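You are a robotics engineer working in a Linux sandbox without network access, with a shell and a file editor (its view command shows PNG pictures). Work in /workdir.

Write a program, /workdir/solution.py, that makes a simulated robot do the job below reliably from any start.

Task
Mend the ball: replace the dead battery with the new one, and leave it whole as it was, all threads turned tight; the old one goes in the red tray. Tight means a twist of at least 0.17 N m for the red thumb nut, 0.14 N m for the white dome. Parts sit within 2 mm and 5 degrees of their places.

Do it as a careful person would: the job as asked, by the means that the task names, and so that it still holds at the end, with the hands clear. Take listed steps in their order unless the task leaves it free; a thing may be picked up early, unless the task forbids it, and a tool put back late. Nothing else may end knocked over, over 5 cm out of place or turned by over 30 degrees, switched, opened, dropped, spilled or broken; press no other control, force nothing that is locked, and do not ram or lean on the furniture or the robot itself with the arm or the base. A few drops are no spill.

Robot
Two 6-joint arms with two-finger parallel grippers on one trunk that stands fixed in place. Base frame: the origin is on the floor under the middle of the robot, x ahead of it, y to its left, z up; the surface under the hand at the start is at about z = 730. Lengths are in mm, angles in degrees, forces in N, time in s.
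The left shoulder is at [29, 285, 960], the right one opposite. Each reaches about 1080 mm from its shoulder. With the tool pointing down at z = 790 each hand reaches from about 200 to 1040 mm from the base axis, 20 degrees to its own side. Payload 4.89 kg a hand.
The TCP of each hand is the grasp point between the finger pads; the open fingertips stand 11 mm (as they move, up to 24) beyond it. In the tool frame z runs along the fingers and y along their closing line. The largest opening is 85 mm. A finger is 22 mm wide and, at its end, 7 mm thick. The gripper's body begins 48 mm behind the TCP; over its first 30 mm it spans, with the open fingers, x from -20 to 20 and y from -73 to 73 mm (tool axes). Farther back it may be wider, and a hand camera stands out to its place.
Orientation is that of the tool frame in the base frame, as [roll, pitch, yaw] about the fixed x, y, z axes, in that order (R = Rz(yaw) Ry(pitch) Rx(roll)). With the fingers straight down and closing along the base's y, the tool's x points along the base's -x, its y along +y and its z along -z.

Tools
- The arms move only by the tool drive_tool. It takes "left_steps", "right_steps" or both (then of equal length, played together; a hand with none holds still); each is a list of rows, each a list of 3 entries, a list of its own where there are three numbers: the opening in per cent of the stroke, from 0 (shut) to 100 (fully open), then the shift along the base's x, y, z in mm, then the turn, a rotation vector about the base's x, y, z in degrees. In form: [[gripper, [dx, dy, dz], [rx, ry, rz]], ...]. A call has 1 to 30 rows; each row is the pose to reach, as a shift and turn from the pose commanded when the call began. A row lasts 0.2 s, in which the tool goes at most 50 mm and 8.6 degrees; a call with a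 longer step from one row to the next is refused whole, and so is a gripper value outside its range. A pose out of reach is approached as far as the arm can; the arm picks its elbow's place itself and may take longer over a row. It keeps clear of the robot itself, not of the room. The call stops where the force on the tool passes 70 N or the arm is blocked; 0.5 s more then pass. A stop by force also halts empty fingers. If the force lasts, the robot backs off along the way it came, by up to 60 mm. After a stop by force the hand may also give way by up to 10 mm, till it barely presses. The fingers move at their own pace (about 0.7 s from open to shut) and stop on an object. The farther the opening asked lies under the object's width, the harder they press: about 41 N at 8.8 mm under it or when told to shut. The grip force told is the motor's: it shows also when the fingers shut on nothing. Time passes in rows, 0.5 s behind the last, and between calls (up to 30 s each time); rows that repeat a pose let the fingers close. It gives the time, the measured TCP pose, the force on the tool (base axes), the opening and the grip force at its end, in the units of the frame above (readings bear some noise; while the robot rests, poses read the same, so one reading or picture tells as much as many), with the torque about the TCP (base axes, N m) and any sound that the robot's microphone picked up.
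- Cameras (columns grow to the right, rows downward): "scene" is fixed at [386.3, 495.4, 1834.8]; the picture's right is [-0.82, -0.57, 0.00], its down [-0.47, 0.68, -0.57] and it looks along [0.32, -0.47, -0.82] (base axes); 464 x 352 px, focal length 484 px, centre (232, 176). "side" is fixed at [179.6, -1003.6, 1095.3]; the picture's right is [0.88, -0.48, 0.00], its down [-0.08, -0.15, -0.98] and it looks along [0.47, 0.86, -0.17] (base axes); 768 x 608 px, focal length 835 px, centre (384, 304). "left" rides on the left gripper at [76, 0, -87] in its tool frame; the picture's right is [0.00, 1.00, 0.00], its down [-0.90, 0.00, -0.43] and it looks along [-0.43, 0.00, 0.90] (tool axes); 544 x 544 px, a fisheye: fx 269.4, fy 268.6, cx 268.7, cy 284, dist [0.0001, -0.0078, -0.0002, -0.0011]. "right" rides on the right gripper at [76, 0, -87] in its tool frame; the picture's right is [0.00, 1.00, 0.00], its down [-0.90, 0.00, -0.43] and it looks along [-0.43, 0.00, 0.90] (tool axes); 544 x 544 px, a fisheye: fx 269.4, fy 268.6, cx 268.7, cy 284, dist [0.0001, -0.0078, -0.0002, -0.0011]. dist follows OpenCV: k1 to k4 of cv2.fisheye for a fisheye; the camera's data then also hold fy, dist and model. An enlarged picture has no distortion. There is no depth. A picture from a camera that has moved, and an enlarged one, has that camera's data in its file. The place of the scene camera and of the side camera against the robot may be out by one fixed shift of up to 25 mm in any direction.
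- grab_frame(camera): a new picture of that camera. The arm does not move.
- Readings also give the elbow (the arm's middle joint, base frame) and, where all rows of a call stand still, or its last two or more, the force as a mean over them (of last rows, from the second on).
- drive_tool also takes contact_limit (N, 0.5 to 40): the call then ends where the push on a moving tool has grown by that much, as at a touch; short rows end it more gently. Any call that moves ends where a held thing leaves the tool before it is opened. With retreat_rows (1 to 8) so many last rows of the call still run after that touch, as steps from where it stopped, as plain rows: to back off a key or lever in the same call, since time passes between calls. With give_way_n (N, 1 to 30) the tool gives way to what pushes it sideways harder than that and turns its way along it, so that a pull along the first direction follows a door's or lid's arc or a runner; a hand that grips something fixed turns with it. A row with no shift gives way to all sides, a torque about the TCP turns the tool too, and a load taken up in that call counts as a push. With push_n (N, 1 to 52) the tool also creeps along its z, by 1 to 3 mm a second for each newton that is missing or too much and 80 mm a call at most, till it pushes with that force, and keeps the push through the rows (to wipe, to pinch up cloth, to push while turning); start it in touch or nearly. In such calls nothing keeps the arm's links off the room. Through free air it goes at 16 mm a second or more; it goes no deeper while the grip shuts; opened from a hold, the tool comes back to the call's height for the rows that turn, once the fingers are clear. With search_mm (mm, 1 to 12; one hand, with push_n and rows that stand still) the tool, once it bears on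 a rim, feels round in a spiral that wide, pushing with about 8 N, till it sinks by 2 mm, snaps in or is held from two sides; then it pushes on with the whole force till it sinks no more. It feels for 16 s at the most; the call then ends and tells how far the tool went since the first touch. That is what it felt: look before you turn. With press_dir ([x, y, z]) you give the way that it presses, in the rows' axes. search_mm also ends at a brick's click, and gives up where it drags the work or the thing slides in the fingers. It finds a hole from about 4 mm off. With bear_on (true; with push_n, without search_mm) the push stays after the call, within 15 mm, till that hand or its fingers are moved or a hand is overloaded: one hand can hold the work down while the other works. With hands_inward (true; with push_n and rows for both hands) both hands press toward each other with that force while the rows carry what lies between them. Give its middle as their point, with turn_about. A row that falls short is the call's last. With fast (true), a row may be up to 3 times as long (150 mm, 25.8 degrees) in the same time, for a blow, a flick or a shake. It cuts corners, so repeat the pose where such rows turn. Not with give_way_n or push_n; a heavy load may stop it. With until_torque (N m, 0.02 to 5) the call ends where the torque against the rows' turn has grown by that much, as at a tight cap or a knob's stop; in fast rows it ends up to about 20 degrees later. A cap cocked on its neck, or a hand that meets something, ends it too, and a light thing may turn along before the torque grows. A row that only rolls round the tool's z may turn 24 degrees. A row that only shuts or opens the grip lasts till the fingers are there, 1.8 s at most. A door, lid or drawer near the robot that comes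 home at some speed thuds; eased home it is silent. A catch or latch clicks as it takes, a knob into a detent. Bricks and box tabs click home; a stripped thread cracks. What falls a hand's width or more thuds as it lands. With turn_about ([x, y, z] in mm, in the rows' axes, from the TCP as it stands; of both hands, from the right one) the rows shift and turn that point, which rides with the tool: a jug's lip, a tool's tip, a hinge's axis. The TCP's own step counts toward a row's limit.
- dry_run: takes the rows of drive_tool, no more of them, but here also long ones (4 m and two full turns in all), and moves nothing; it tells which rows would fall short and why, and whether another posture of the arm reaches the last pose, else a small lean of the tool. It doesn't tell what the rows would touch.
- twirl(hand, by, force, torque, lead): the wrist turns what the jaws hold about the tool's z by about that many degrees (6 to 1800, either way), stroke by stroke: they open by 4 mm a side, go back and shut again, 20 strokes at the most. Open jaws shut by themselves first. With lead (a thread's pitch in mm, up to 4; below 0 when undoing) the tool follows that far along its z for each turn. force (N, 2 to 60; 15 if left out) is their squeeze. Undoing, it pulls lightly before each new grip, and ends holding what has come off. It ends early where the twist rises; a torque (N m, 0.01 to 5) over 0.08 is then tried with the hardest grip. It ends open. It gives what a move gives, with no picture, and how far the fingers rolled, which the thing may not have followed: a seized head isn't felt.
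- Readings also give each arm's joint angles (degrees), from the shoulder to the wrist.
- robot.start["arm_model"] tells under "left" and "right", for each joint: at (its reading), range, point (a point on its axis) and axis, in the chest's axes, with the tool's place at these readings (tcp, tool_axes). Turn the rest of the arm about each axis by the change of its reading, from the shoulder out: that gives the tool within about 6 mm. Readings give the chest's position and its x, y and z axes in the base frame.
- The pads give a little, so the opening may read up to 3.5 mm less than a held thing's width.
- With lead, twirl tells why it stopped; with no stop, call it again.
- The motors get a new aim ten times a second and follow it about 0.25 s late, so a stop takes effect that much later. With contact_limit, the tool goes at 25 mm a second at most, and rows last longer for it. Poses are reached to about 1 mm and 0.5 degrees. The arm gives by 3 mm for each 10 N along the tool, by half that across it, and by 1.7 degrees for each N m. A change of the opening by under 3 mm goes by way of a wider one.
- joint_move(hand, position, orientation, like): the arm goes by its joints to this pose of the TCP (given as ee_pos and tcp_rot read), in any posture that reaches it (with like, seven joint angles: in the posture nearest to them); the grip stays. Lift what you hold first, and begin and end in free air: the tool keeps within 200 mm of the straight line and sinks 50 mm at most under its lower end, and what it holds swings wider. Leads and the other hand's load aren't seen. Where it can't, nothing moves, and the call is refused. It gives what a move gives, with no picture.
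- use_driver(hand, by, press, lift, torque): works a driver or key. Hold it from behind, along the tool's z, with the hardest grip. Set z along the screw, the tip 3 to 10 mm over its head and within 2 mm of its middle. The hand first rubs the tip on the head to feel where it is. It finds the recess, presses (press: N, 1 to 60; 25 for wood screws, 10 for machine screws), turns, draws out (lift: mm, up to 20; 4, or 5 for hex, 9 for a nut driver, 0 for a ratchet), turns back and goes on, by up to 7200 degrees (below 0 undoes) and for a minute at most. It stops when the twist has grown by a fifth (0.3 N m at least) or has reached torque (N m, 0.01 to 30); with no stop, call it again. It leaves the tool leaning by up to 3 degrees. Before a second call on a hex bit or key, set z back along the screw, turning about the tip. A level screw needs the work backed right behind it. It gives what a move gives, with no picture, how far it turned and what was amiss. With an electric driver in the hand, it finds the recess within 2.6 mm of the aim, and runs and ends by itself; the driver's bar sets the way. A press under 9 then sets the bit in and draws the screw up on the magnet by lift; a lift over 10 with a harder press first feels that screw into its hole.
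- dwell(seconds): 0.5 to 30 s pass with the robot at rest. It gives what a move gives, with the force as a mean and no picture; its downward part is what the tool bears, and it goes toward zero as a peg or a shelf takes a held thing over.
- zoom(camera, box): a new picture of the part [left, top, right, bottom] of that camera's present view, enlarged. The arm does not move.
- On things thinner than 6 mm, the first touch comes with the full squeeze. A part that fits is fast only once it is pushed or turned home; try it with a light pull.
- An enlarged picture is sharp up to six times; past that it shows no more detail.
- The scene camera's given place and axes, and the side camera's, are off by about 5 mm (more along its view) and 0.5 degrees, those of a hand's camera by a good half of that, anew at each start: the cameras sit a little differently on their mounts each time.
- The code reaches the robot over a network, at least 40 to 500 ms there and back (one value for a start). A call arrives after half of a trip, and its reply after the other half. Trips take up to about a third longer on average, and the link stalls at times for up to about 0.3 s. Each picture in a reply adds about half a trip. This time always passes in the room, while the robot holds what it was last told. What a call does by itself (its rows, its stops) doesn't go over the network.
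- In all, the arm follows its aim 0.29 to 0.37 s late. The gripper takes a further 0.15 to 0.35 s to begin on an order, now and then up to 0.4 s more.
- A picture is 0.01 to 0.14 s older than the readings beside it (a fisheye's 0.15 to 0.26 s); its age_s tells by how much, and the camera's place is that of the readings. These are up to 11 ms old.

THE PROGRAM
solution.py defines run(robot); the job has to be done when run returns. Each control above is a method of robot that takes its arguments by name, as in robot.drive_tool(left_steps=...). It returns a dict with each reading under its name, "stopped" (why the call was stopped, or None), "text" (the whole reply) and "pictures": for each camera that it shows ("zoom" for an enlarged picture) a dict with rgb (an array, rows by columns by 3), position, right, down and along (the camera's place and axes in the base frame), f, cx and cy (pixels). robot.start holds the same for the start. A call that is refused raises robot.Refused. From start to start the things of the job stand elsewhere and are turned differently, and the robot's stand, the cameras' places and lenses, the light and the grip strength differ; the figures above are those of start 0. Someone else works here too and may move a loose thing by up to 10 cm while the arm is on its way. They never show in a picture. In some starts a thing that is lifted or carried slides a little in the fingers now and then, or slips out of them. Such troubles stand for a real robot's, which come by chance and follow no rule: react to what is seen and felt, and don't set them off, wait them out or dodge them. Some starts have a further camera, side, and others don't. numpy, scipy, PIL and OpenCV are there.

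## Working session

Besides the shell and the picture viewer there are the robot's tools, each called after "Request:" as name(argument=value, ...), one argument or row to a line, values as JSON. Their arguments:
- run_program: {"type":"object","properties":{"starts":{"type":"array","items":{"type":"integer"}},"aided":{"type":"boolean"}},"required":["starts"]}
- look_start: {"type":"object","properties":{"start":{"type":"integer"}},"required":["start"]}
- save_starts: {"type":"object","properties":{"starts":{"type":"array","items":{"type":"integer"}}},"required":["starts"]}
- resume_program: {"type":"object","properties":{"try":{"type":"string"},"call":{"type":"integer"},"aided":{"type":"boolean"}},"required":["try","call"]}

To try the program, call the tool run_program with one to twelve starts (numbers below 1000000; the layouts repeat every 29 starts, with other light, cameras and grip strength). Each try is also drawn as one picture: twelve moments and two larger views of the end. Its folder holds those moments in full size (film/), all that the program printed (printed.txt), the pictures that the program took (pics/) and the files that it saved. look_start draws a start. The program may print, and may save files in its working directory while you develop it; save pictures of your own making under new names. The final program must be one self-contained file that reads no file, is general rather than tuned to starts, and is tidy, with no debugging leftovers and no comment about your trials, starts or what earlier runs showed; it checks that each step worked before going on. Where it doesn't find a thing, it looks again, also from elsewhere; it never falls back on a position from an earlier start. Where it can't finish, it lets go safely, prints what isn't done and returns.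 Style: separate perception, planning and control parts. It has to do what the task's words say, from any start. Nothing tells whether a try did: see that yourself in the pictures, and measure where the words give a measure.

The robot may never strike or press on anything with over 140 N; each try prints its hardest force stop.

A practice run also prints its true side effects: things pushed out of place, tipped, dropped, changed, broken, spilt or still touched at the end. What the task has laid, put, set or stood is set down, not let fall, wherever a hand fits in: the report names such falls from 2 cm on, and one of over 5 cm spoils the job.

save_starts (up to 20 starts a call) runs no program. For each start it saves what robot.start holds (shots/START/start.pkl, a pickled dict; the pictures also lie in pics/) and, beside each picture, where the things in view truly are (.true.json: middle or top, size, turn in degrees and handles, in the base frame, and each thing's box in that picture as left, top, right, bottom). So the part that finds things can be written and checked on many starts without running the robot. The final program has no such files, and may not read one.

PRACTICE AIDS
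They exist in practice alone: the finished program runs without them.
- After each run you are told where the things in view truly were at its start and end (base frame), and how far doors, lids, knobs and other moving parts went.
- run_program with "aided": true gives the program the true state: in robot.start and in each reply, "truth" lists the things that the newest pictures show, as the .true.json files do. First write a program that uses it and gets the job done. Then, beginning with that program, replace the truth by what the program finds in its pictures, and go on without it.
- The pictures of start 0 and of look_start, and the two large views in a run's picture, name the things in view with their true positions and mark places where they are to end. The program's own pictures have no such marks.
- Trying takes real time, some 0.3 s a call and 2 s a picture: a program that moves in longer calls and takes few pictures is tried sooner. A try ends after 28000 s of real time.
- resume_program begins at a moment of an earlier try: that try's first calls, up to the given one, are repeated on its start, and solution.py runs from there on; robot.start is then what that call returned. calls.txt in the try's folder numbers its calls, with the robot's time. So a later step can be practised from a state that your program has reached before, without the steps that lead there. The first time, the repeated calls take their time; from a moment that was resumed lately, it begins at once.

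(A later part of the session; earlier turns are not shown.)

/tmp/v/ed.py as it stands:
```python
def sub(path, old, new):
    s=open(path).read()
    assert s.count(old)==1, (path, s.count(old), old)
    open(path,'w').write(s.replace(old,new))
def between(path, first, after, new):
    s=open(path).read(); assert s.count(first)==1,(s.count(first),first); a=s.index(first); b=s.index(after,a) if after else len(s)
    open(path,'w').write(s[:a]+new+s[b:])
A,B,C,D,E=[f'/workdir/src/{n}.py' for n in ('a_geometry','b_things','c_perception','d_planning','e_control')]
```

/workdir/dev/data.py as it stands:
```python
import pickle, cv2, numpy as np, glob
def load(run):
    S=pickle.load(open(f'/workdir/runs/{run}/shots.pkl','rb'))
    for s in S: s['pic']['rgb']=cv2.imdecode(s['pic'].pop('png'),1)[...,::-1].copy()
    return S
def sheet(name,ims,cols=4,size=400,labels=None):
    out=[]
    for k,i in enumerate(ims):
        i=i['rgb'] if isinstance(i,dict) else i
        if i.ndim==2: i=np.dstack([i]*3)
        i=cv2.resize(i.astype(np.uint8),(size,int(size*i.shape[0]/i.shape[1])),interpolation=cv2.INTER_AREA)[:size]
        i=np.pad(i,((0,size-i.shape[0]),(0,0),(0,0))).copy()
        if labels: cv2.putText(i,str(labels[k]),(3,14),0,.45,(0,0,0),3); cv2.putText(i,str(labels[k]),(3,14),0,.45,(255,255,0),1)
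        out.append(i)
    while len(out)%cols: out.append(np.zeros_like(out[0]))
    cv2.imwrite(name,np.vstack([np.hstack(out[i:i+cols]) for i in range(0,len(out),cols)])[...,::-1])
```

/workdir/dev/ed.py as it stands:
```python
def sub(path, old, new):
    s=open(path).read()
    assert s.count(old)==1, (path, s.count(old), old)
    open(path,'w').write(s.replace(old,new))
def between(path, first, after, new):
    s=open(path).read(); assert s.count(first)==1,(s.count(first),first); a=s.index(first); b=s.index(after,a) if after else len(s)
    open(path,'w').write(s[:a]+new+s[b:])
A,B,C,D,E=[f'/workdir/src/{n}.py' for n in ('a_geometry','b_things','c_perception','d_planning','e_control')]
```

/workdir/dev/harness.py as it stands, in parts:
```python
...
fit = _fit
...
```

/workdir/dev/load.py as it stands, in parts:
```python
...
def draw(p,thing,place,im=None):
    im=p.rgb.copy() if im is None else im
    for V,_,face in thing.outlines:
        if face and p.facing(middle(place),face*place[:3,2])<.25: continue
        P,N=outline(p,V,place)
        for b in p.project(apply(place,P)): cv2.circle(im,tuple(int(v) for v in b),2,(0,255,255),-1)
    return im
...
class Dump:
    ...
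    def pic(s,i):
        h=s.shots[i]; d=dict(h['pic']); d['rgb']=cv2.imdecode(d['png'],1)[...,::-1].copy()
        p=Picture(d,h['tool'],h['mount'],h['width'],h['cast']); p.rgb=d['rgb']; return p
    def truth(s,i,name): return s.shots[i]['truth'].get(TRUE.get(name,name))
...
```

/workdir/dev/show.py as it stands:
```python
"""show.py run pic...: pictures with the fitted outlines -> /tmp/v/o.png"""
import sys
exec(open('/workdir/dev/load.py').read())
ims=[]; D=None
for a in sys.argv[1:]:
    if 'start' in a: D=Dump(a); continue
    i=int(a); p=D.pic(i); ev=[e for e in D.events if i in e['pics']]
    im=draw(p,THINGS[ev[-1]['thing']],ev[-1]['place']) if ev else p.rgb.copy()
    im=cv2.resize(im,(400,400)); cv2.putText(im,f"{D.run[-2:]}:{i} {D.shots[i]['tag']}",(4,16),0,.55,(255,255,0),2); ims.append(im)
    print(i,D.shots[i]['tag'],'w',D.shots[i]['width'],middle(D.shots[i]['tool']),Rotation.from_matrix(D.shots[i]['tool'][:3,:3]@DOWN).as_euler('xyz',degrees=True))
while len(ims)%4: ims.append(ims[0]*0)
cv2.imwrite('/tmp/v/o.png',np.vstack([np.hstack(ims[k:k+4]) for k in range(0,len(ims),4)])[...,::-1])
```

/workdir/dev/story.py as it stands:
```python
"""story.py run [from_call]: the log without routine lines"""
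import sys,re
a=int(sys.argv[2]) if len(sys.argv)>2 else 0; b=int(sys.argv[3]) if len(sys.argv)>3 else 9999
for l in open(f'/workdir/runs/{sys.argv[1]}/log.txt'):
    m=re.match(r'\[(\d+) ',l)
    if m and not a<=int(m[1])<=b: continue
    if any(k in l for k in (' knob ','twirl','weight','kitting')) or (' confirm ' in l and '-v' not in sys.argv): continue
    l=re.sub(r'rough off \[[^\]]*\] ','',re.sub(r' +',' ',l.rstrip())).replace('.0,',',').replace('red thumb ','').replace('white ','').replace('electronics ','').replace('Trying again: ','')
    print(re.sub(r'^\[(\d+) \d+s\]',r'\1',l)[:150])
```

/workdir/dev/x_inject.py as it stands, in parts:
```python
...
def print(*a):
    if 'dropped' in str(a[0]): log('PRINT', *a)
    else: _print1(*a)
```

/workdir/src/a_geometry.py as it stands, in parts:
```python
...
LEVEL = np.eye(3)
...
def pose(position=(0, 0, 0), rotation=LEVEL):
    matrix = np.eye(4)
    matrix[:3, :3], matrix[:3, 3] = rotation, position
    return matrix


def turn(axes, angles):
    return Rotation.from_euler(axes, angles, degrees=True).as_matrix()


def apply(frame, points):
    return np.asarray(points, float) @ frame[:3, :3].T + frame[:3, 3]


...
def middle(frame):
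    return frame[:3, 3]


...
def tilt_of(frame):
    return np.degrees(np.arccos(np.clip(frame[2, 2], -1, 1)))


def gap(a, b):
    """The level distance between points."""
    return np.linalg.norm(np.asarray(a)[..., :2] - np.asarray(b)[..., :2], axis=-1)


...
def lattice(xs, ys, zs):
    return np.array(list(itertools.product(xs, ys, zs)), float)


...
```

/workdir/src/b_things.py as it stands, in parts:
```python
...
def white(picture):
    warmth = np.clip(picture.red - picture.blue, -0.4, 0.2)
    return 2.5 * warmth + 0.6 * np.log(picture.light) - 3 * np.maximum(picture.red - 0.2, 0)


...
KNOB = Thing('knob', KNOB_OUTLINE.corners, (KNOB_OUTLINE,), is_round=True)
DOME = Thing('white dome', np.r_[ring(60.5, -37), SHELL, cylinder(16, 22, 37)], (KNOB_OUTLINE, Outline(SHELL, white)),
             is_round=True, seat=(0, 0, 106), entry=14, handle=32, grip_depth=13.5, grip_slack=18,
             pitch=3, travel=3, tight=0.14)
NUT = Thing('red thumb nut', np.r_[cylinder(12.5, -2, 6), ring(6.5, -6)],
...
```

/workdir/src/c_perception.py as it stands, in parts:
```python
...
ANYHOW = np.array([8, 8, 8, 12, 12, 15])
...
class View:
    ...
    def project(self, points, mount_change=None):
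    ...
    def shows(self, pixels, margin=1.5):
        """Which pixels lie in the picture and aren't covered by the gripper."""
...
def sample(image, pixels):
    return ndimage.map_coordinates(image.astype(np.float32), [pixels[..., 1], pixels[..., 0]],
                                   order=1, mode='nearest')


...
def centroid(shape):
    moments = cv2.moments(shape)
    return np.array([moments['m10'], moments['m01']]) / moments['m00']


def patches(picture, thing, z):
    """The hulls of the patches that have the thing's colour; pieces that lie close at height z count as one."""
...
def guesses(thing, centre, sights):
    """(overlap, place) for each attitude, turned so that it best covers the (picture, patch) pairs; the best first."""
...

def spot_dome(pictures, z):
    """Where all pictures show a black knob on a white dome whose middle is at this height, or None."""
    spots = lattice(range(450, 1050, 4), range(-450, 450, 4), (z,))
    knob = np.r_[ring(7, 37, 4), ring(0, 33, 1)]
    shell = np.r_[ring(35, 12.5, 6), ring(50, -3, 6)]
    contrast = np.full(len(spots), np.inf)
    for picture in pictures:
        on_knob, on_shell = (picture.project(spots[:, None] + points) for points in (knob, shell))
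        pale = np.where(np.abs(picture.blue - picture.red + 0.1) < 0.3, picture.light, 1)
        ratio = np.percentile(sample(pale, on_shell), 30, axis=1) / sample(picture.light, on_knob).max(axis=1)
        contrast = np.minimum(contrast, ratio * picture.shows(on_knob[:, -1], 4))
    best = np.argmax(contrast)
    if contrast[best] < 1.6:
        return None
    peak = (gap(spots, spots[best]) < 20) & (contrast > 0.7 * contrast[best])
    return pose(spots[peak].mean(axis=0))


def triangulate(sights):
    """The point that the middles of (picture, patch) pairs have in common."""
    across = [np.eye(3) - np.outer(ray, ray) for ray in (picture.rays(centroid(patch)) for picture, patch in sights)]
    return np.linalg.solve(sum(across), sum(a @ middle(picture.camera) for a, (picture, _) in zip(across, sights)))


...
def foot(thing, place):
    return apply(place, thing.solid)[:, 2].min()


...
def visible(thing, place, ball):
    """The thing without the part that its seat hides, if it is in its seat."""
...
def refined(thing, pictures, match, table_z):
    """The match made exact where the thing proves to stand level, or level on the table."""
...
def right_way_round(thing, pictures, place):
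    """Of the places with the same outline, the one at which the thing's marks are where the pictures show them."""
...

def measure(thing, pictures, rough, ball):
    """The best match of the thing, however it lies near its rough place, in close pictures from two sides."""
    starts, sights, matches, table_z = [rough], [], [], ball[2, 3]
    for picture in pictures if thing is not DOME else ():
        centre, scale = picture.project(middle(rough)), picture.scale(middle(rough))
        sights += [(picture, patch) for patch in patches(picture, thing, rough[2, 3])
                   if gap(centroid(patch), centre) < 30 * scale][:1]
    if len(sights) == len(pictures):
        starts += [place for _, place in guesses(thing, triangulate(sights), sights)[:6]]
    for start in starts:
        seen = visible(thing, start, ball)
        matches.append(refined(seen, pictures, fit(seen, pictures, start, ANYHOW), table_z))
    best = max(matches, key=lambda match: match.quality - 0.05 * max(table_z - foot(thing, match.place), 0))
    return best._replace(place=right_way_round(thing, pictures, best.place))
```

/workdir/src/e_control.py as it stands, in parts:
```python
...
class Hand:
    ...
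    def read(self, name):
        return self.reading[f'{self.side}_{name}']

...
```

Request:
resume_program(
  try="025_start103",
  call=71,
  aided=true,
)

```text
start 103: the program ran to its end; ended at 280 s after 34 calls; force stops 0; side effects: none; picture: runs/026_start103/film.png
truly, at the start (base frame, mm): new battery middle [816.0, 80.0, 744.0], turned -47.0 degrees; white dome middle [821.0, -60.0, 836.0], turned -90.0 degrees; ball scrap top [821.0, -240.0, 734.0], turned -90.0 degrees; blue plug middle [651.0, 319.0, 736.0], turned 90.0 degrees; blue blade fuse middle [610.0, -468.0, 749.0], turned 0.0 degrees; grey terminal plug middle [663.0, -468.0, 748.0], turned -90.0 degrees; yellow plug middle [696.0, 309.0, 736.0], turned 90.0 degrees; plug-in relay middle [718.0, -468.0, 752.0], turned 0.0 degrees; round buzzer middle [664.0, -522.0, 749.0], turned -90.0 degrees; green terminal plug middle [609.0, -522.0, 748.0], turned -90.0 degrees; grey plug middle [741.0, 324.0, 736.0], turned -90.0 degrees; kitting plate middle [691.0, -495.0, 738.0], turned -90.0 degrees; red blade fuse middle [718.0, -522.0, 749.0], turned 0.0 degrees; radio controller middle [773.0, -495.0, 747.0], turned -90.0 degrees; red tray middle [821.0, -240.0, 744.0], turned -90.0 degrees; green plug middle [786.0, 313.0, 736.0], turned 90.0 degrees
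truly, at the end (base frame, mm): new battery middle [816.0, 80.0, 744.0], turned -47.0 degrees; white dome middle [821.0, -60.0, 839.0], turned 63.0 degrees; ball scrap top [821.0, -240.0, 734.0], turned -90.0 degrees; blue blade fuse middle [610.0, -468.0, 749.0], turned 0.0 degrees; green terminal plug middle [609.0, -522.0, 748.0], turned -90.0 degrees; grey terminal plug middle [663.0, -468.0, 748.0], turned -90.0 degrees; round buzzer middle [664.0, -522.0, 749.0], turned -90.0 degrees; blue plug middle [651.0, 319.0, 736.0], turned 90.0 degrees; plug-in relay middle [718.0, -468.0, 752.0], turned 0.0 degrees; kitting plate middle [691.0, -495.0, 738.0], turned -90.0 degrees; red blade fuse middle [718.0, -522.0, 749.0], turned 0.0 degrees; yellow plug middle [696.0, 309.0, 736.0], turned 90.0 degrees; grey plug middle [741.0, 324.0, 736.0], turned -90.0 degrees; radio controller middle [773.0, -495.0, 747.0], turned -90.0 degrees; green plug middle [786.0, 313.0, 736.0], turned 90.0 degrees
start weight -0.3 Mz 0.03 z 886.6 w 50.1 dome 839.0 59.0 ball [821.0, -59.0, 790.0] -91.0
shut weight 0.3 Mz 0.01 z 886.7 w 31.7 dome 839.0 59.0 ball [821.0, -59.0, 790.0] -91.0
up weight -0.4 Mz -0.01 z 886.7 w 31.7 dome 839.0 59.0 ball [821.0, -59.0, 790.0] -91.0
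up weight 2.7 Mz -0.01 z 886.7 w 31.7 dome 839.0 59.0 ball [821.0, -59.0, 790.0] -91.0
up weight 0.4 Mz 0.01 z 888.5 w 31.7 dome 841.0 59.0 ball [821.0, -60.0, 790.0] -91.0
up weight 1.5 Mz 0.02 z 888.6 w 31.7 dome 841.0 59.0 ball [821.0, -60.0, 790.0] -91.0
ccw weight 0.6 Mz -0.03 z 888.4 w 31.7 dome 841.0 61.0 ball [821.0, -60.0, 790.0] -91.0
ccw weight 0.8 Mz -0.04 z 888.9 w 31.7 dome 841.0 63.0 ball [821.0, -60.0, 790.0] -91.0
ccw weight 0.4 Mz 0.02 z 888.7 w 31.7 dome 841.0 65.0 ball [821.0, -60.0, 790.0] -91.0
up5 weight 0.7 Mz 0.0 z 892.7 w 31.7 dome 845.0 65.0 ball [821.0, -60.0, 790.0] -91.0
Not done: take off the white dome, take off the red thumb nut, take off the deck, put the dead battery in the tray, fit the new battery, fit the deck, fit the red thumb nut, fit the white dome, see that the dead battery lies in the tray.
```

```bash
cd /workdir
for s in 105 106; do n=$(grep -n "INJECT deck" runs/025_start$s/log.txt | tail -1 | sed 's/.*\[\([0-9]*\) [0-9]*s\].*/\1/'); python dev/story.py 025_start$s $n $((n+32)) -v | head -14; done
```

```text
318 INJECT deck at [ 0. 0. 138.]
319 MOVED deck [782, 74, 868.0] -89.0 -> [840, 100, 764.0] -63.0 50
319 PRINT dropped deck.
324 measure deck [109, 110] q 0.00 [849.8 307.3 737.7] err [ 9.8 207.3 -26.3] yaw -25.8 tilt 0.0/50
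330 measure deck [112, 113] q 0.75 [839.9 99.8 763. ] err [-0.1 -0.2 -1. ] yaw -0.1 tilt 48.1/50
330 insert deck
330 grasp odd 36 width 18 [847.3 103.6 784.8 -0.1 8.1 26.9] in ball frame [-58.7 70.1 33.3]
333 confirm deck [114] q 0.34 shift [1. 1.1 0.1] [840.9 100.9 763. ] err [ 0.9 0.9 -1. ] yaw 2.4 tilt 48.1/50
333 PRINT the deck isn't where it was.
339 measure deck [115, 116] q 0.78 [840.4 99.9 763.7] err [ 0.4 -0.1 -0.3] yaw -0.2 tilt 49.3/50
339 insert deck
339 grasp odd 36 width 18 [848.3 103.7 785.3 0.4 9.3 26.9] in ball frame [-58.7 70.5 34. ]
342 confirm deck [117] q 0.38 shift [-0.7 0.2 0. ] [839.7 100.1 763.7] err [-0.3 0.1 -0.3] yaw -0.6 tilt 49.3/50
342 PRINT the deck isn't where it was.
213 INJECT deck at [ 1. 11.5 138. ]
214 MOVED deck [774, 86, 869.0] -89.0 -> [752, 213, 738.0] 87.0 180
214 PRINT dropped deck.
219 measure deck [77, 78] q 0.00 [798.4 351.8 737.8] err [ 46.4 138.8 -0.2] yaw -175.7 tilt 0.0/180
224 measure deck [80, 81] q 0.94 [752.6 213. 752.7] err [ 0.6 0. 14.7] yaw 179.8 tilt 0.4/180
224 insert deck
224 grasp odd 42 width 18 [764.4 212.3 776.2 0.2 20.4 -3.1] in ball frame [-172.9 -15.3 22.9]
227 confirm deck [82] q 1.00 shift [ 0.1 -0.1 -0.4] [752.7 212.9 752.3] err [ 0.7 -0.1 14.3] yaw 179.6 tilt 0.4/180
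229 confirm deck [83] q 1.00 shift [ 0.3 0. -0.3] [752.9 213. 752.4] err [ 0.9 0. 14.4] yaw 179.6 tilt 0.4/180
232 PRINT the fingers missed the deck.
238 measure deck [84, 85] q 0.87 [752.5 213.1 752.7] err [ 0.5 0.1 14.7] yaw 179.7 tilt 0.2/180
238 insert deck
238 grasp odd 31 width 18 [756.5 212.8 777.3 0.2 0.1 -3.3] in ball frame [-173. -15.4 22.9]
241 confirm deck [86] q 0.97 shift [-0.1 0.1 -0.2] [752.4 213.2 752.5] err [ 0.4 0.2 14.5] yaw 179.6 tilt 0.2/180
```

```bash
cd /workdir; python dev/show.py 025_start105 112 113 114 025_start106 80 >/dev/null; cp /tmp/v/o.png /tmp/v/a.png; for s in 109 111; do python dev/story.py 025_start$s 55 120 | head -12; done; python - <<'E'
exec(open('/workdir/dev/load.py').read())
ims=[]
for r in ('025_start109','025_start111'):
    D=Dump(r); ev=[e for e in D.events if e['kind']=='measure' and e['thing']=='white dome'][1]
    ims+=[cv2.resize(draw(D.pic(i),DOME,ev['place']),(400,400)) for i in ev['pics']]
cv2.imwrite('/tmp/v/o.png',np.vstack([cv2.imread('/tmp/v/a.png'),np.hstack(ims)[...,::-1]]))
E
grep -h "INJECT" -A1 runs/025*/log.txt | grep -E "MOVED" | sed 's/.*MOVED//; s/\[.*->//; s/\.0//g' | sort | tr '\n' ';'
```

```text
61 INJECT dome at [ 3. 46.3 167. ]
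62 MOVED dome [773, 53, 899.0] 55.0 -> [775, 90, 824.0] 26.0 52
70 measure dome [28, 29] q 0.08 [771.8 80.4 832.1] err [-3.2 -9.6 8.1] yaw 0.0 tilt 0.3/52
70 PRINT dropped dome.
74 measure dome [30, 31] q 0.12 [774.3 44. 857.1] err [ -0.7 -46. 33.1] yaw 0.0 tilt 0.3/52
83 measure dome [35, 36] q 0.05 [812.2 98.1 773.8] err [ 37.2 8.1 -50.2] yaw 0.0 tilt 8.8/52
89 measure dome [38, 39] q 0.14 [749.5 -3.7 838. ] err [-25.5 -93.7 14. ] yaw 0.0 tilt 8.5/52
101 measure dome [43, 44] q 0.07 [ 536.7 -174.8 774.2] err [-238.3 -264.8 -49.8] yaw 0.0 tilt 0.1/52
110 measure dome [47, 48] q 0.13 [ 904.9 -137. 766.3] err [ 129.9 -227. -57.7] yaw 0.0 tilt 0.0/52
110 PRINT Stopped: the dome is nowhere to be seen.
113 PRINT Not done: take off the dome, take off the nut, take off the deck, put the dead battery in the tray, fit the new battery, fit the deck, fit t
113 cpu 11 pictures 49
61 INJECT dome at [-11.9 45.4 167. ]
62 MOVED new battery [787, 184, 744.0] -126.0 -> [814, 248, 744.0] -122.0 0
62 MOVED dome [769, 50, 899.0] 55.0 -> [764, 263, 766.0] -27.0 130
70 measure dome [28, 29] q 0.10 [765.9 268.7 771.3] err [1.9 5.7 5.3] yaw 0.0 tilt 12.4/130
70 PRINT dropped dome.
74 measure dome [30, 31] q 0.20 [766.5 40.3 853.5] err [ 2.5 -222.7 87.5] yaw 0.0 tilt 0.1/130
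80 SHORT [1.5 2.8 0.7 0. 0.1 0.1] [ 711. -109.9 969.7 0. 0. 0. ]
83 SHORT [2.6 0.1 2.9 0. 0.2 0.1] [879.4 -52.4 918.6 0. 0. -61. ]
86 measure dome [36, 37] q 0.11 [890.6 -74.3 774.2] err [ 126.6 -337.3 8.2] yaw 0.0 tilt 0.1/130
89 SHORT [1.5 1.4 3. 0. 0.3 0. ] [771. 160.1 969.7 0. 0. -90. ]
101 PRINT Stopped: the dome is nowhere to be seen.
103 PRINT Not done: take off the dome, take off the nut, take off the deck, put the dead battery in the tray, fit the new battery, fit the deck, fit t
 dead battery  [743, 36, 809] -88 9; dead battery  [743, 40, 805] -89 0; dead battery  [798, 85, 808] -54 90; electronics deck  [752, 213, 738] 87 180; electronics deck  [771, -60, 828] -88 0; electronics deck  [821, 90, 828] -89 0; electronics deck  [840, 100, 764] -63 50; electronics deck  [871, 90, 828] -89 0; new battery  [739, 39, 806] -89 131; new battery  [748, 41, 806] -90 57; new battery  [814, 248, 744] -122 0; red thumb nut  [603, 168, 444] -5 88; red thumb nut  [679, -204, 742] 119 90; red thumb nut  [751, 14, 828] -135 178; red thumb nut  [752, -27, 829] 42 9; red thumb nut  [753, 19, 828] 37 0; red thumb nut  [791, 19, 828] 50 178; red thumb nut  [792, -32, 828] 25 2; red thumb nut  [819, 247, 742] -159 90; red thumb nut  [822, 111, 828] 75 0; white dome  [657, 251, 767] 104 0; white dome  [769, 60, 836] 53 17; white dome  [771, 40, 839] 58 0; white dome  [775, 90, 824] 26 52; white dome  [821, -10, 839] 75 0; white dome  [821, -60, 839] -119 0; white dome  [871, 90, 839] 59 0;
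```

View /tmp/v/o.png

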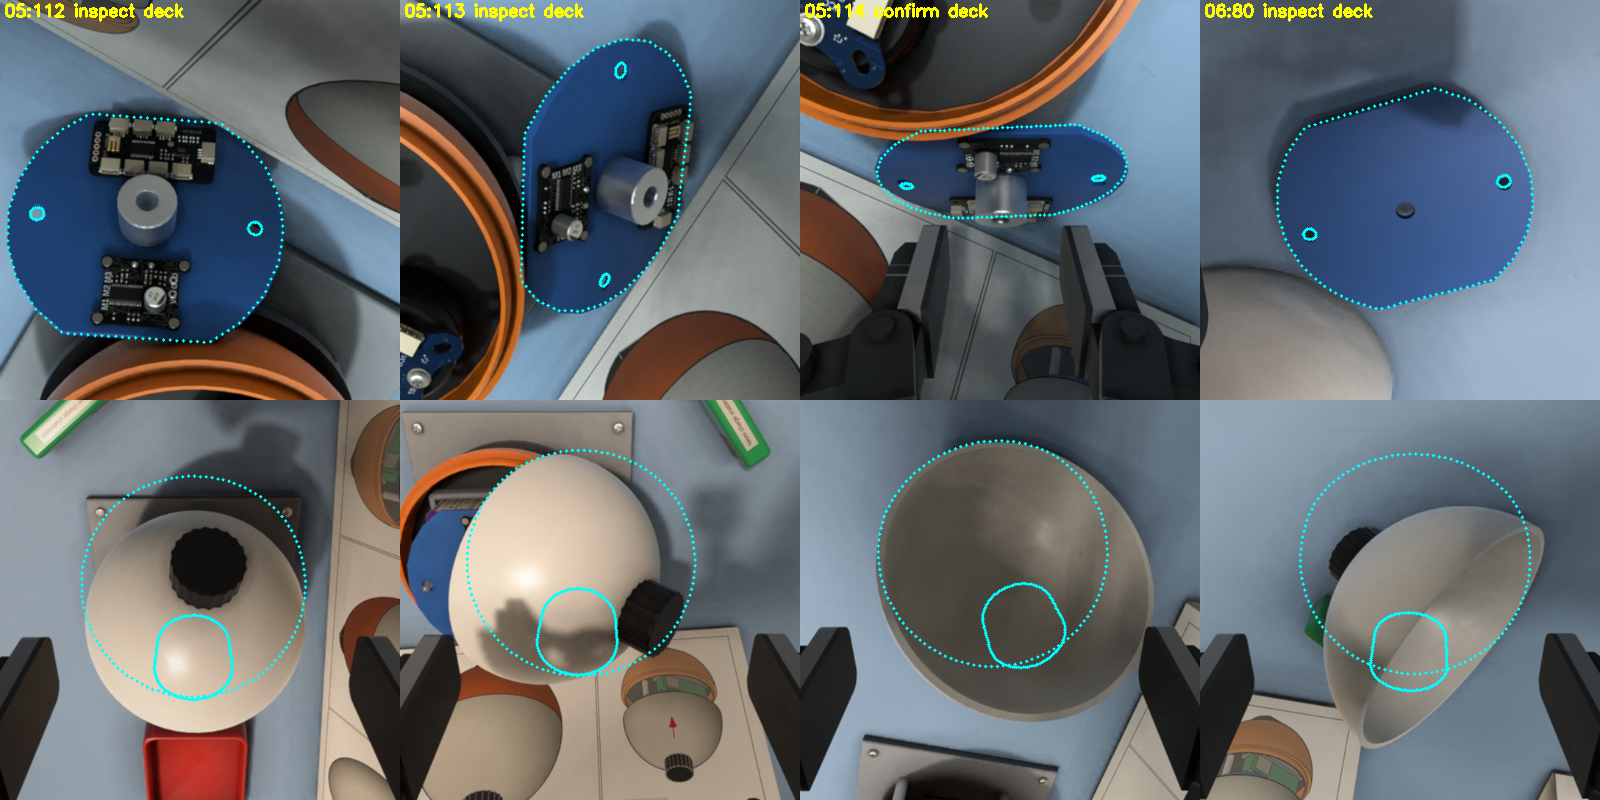

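```bash
cd /workdir; python - <<'E'
exec(open('/workdir/dev/ed.py').read())
sub(C,'''def spot_dome(pictures, z):''','''def paleness(picture):
    """The lightness of what is white or grey, and next to nothing for what has a colour."""
    return np.where(np.abs(picture.blue - picture.red + 0.1) < 0.3, picture.light, 1)


def spot_dome(pictures, z):''')
sub(C,'''        pale = np.where(np.abs(picture.blue - picture.red + 0.1) < 0.3, picture.light, 1)
        ratio = np.percentile(sample(pale, on_shell), 30, axis=1) / sample(picture.light, on_knob).max(axis=1)
''','''        ratio = (np.percentile(sample(paleness(picture), on_shell), 30, axis=1)
                 / sample(picture.light, on_knob).max(axis=1))
''')
sub(C,'''def triangulate(sights):''','''def leaning_domes(pictures, rough):
    """Places for the dome, leaning every way, with its knob where close pictures show a black spot in the white."""
    spots = middle(rough) + lattice(range(-90, 91, 4), range(-90, 91, 4), range(-50, 71, 4))
    contrast = np.full(len(spots), np.inf)
    for picture in pictures:
        pixels, scale = picture.project(spots), picture.scale(middle(rough))
        ratio = (ndimage.uniform_filter(paleness(picture), int(60 * scale))
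                 / ndimage.maximum_filter(picture.light + 10, int(18 * scale)))
        contrast = np.minimum(contrast, sample(ratio, pixels) * picture.shows(pixels, 4))
    knob = spots[np.argmax(contrast)]
    return [pose(knob - attitude @ KNOB.solid.mean(axis=0), attitude) for attitude in DOME.attitudes]


def triangulate(sights):''')
between(C,'def measure(thing',None,'''def measure(thing, pictures, rough, ball):
    """The best match of the thing, however it lies near its rough place, in close pictures from two sides."""
    def match_from(start, **options):
        seen = visible(thing, start, ball)
        return refined(seen, pictures, fit(seen, pictures, start, ANYHOW, **options), ball[2, 3])

    matches, sights = [match_from(rough)], []
    if thing is not DOME:
        for picture in pictures:
            centre, scale = picture.project(middle(rough)), picture.scale(middle(rough))
            sights += [(picture, patch) for patch in patches(picture, thing, rough[2, 3])
                       if gap(centroid(patch), centre) < 30 * scale][:1]
        if len(sights) == len(pictures):
            matches += [match_from(start) for _, start in guesses(thing, triangulate(sights), sights)[:6]]
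    elif matches[0].quality < 0.65:
        matches += [match_from(start, reaches=(14, 10, 7, 4, 2, 1.2)) for start in leaning_domes(pictures, rough)]
    best = max(matches, key=lambda match: match.quality - 0.05 * max(ball[2, 3] - foot(thing, match.place), 0))
    return best._replace(place=right_way_round(thing, pictures, best.place))
''')
sub(B,'''             is_round=True, seat=(0, 0, 106), entry=14, handle=32, grip_depth=13.5, grip_slack=18,
             pitch=3, travel=3, tight=0.14)''','''             is_round=True, attitudes=(LEVEL, *(turn('xz', (lean, way)) for lean, step in ((20, 60), (40, 36), (60, 30))
                                                for way in range(0, 360, step))),
             seat=(0, 0, 106), entry=14, handle=32, grip_depth=13.5, grip_slack=18, pitch=3, travel=3, tight=0.14)''')
E
cat > /tmp/v/a.py <<'E'
exec(open('/workdir/dev/load.py').read())
import time
for r in sys.argv[1:]:
    D=Dump(r)
    for e in D.events:
        if e['kind']=='measure' and e['thing']=='white dome' and (e['q']<.65 or D.truth(e['pics'][-1],'white dome')['tilt']>3):
            P=[D.pic(i) for i in e['pics']]; t=D.truth(e['pics'][-1],'white dome'); t0=time.time()
            m=measure(DOME,P,e['guess'],D.shots[e['pics'][0]]['ball']); k=apply(leaning_domes(P,e['guess'])[0],KNOB.solid.mean(0))
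            print(r[-3:],e['pics'],'rough off',np.round(middle(e['guess'])-t['centre']),'q %.2f (%.2f)'%(m.quality,e['q']),'err',np.round(middle(m.place)-t['centre'],1),'tilt %.0f/%d'%(tilt_of(m.place),t['tilt']),'knob dist %.0f'%np.linalg.norm(k-t['centre']),'%.0fs'%(time.time()-t0))
E
python /tmp/v/a.py 025_start109 025_start104 025_start111 025_start103 025_start101
```

```text
109 [28, 29] rough off [0. 0. 0.] q 0.88 (0.08) err [ 0.3 -0.2  0.2] tilt 52/52 knob dist 27 6s
109 [30, 31] rough off [ -4. -50.  35.] q 0.72 (0.12) err [ 0.5 -0.   0.1] tilt 52/52 knob dist 28 5s
109 [35, 36] rough off [ 38.   4. -57.] q 0.82 (0.05) err [ 0.6 -0.3  0.3] tilt 52/52 knob dist 19 5s
109 [38, 39] rough off [-25. -92.  12.] q 0.20 (0.14) err [ 28.8 -97.   83.4] tilt 84/52 knob dist 120 5s
109 [43, 44] rough off [-244. -265.  -57.] q 0.08 (0.07) err [-229.5 -289.7  -18.2] tilt 70/52 knob dist 398 6s
109 [47, 48] rough off [ 128. -232.  -57.] q 0.19 (0.13) err [ 171.9 -185.1  -20.2] tilt 75/52 knob dist 248 6s
104 [28, 29] rough off [0. 0. 0.] q 0.81 (0.81) err [ 0.   0.2 -0.3] tilt 17/17 knob dist 30 0s
104 [30, 31] rough off [  3. -22.  24.] q 0.79 (0.14) err [ 0.1 -0.2 -0.3] tilt 17/17 knob dist 32 6s
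104 [33, 34] rough off [-2.  4. -0.] q 0.81 (0.44) err [-0.1 -0.3 -0.3] tilt 17/17 knob dist 31 5s
104 [36, 37] rough off [-6.  3. -0.] q 0.85 (0.85) err [-0.1 -0.2 -0.4] tilt 17/17 knob dist 26 0s
111 [28, 29] rough off [0. 0. 0.] q 0.62 (0.10) err [-0.2  0.7 -0.1] tilt 131/130 knob dist 29 7s
111 [30, 31] rough off [   7. -222.   92.] q 0.24 (0.20) err [ 105.5 -197.5  102.7] tilt 62/130 knob dist 253 8s
111 [36, 37] rough off [ 128. -337.    1.] q 0.11 (0.11) err [ 126.6 -337.3    8.2] tilt 0/130 knob dist 328 7s
103 [50, 51] rough off [ 1.  0. 22.] q 0.79 (0.29) err [-0.  -0.1 -0.3] tilt 0/0 knob dist 32 6s
103 [157, 158] rough off [ 57. -72.  -0.] q 1.00 (0.01) err [-0.5  0.2 -0.2] tilt 0/0 knob dist 51 7s
101 [30, 31] rough off [ 1.  0. 22.] q 0.74 (0.24) err [-0.3 -0.2 -0.7] tilt 0/0 knob dist 32 7s
```

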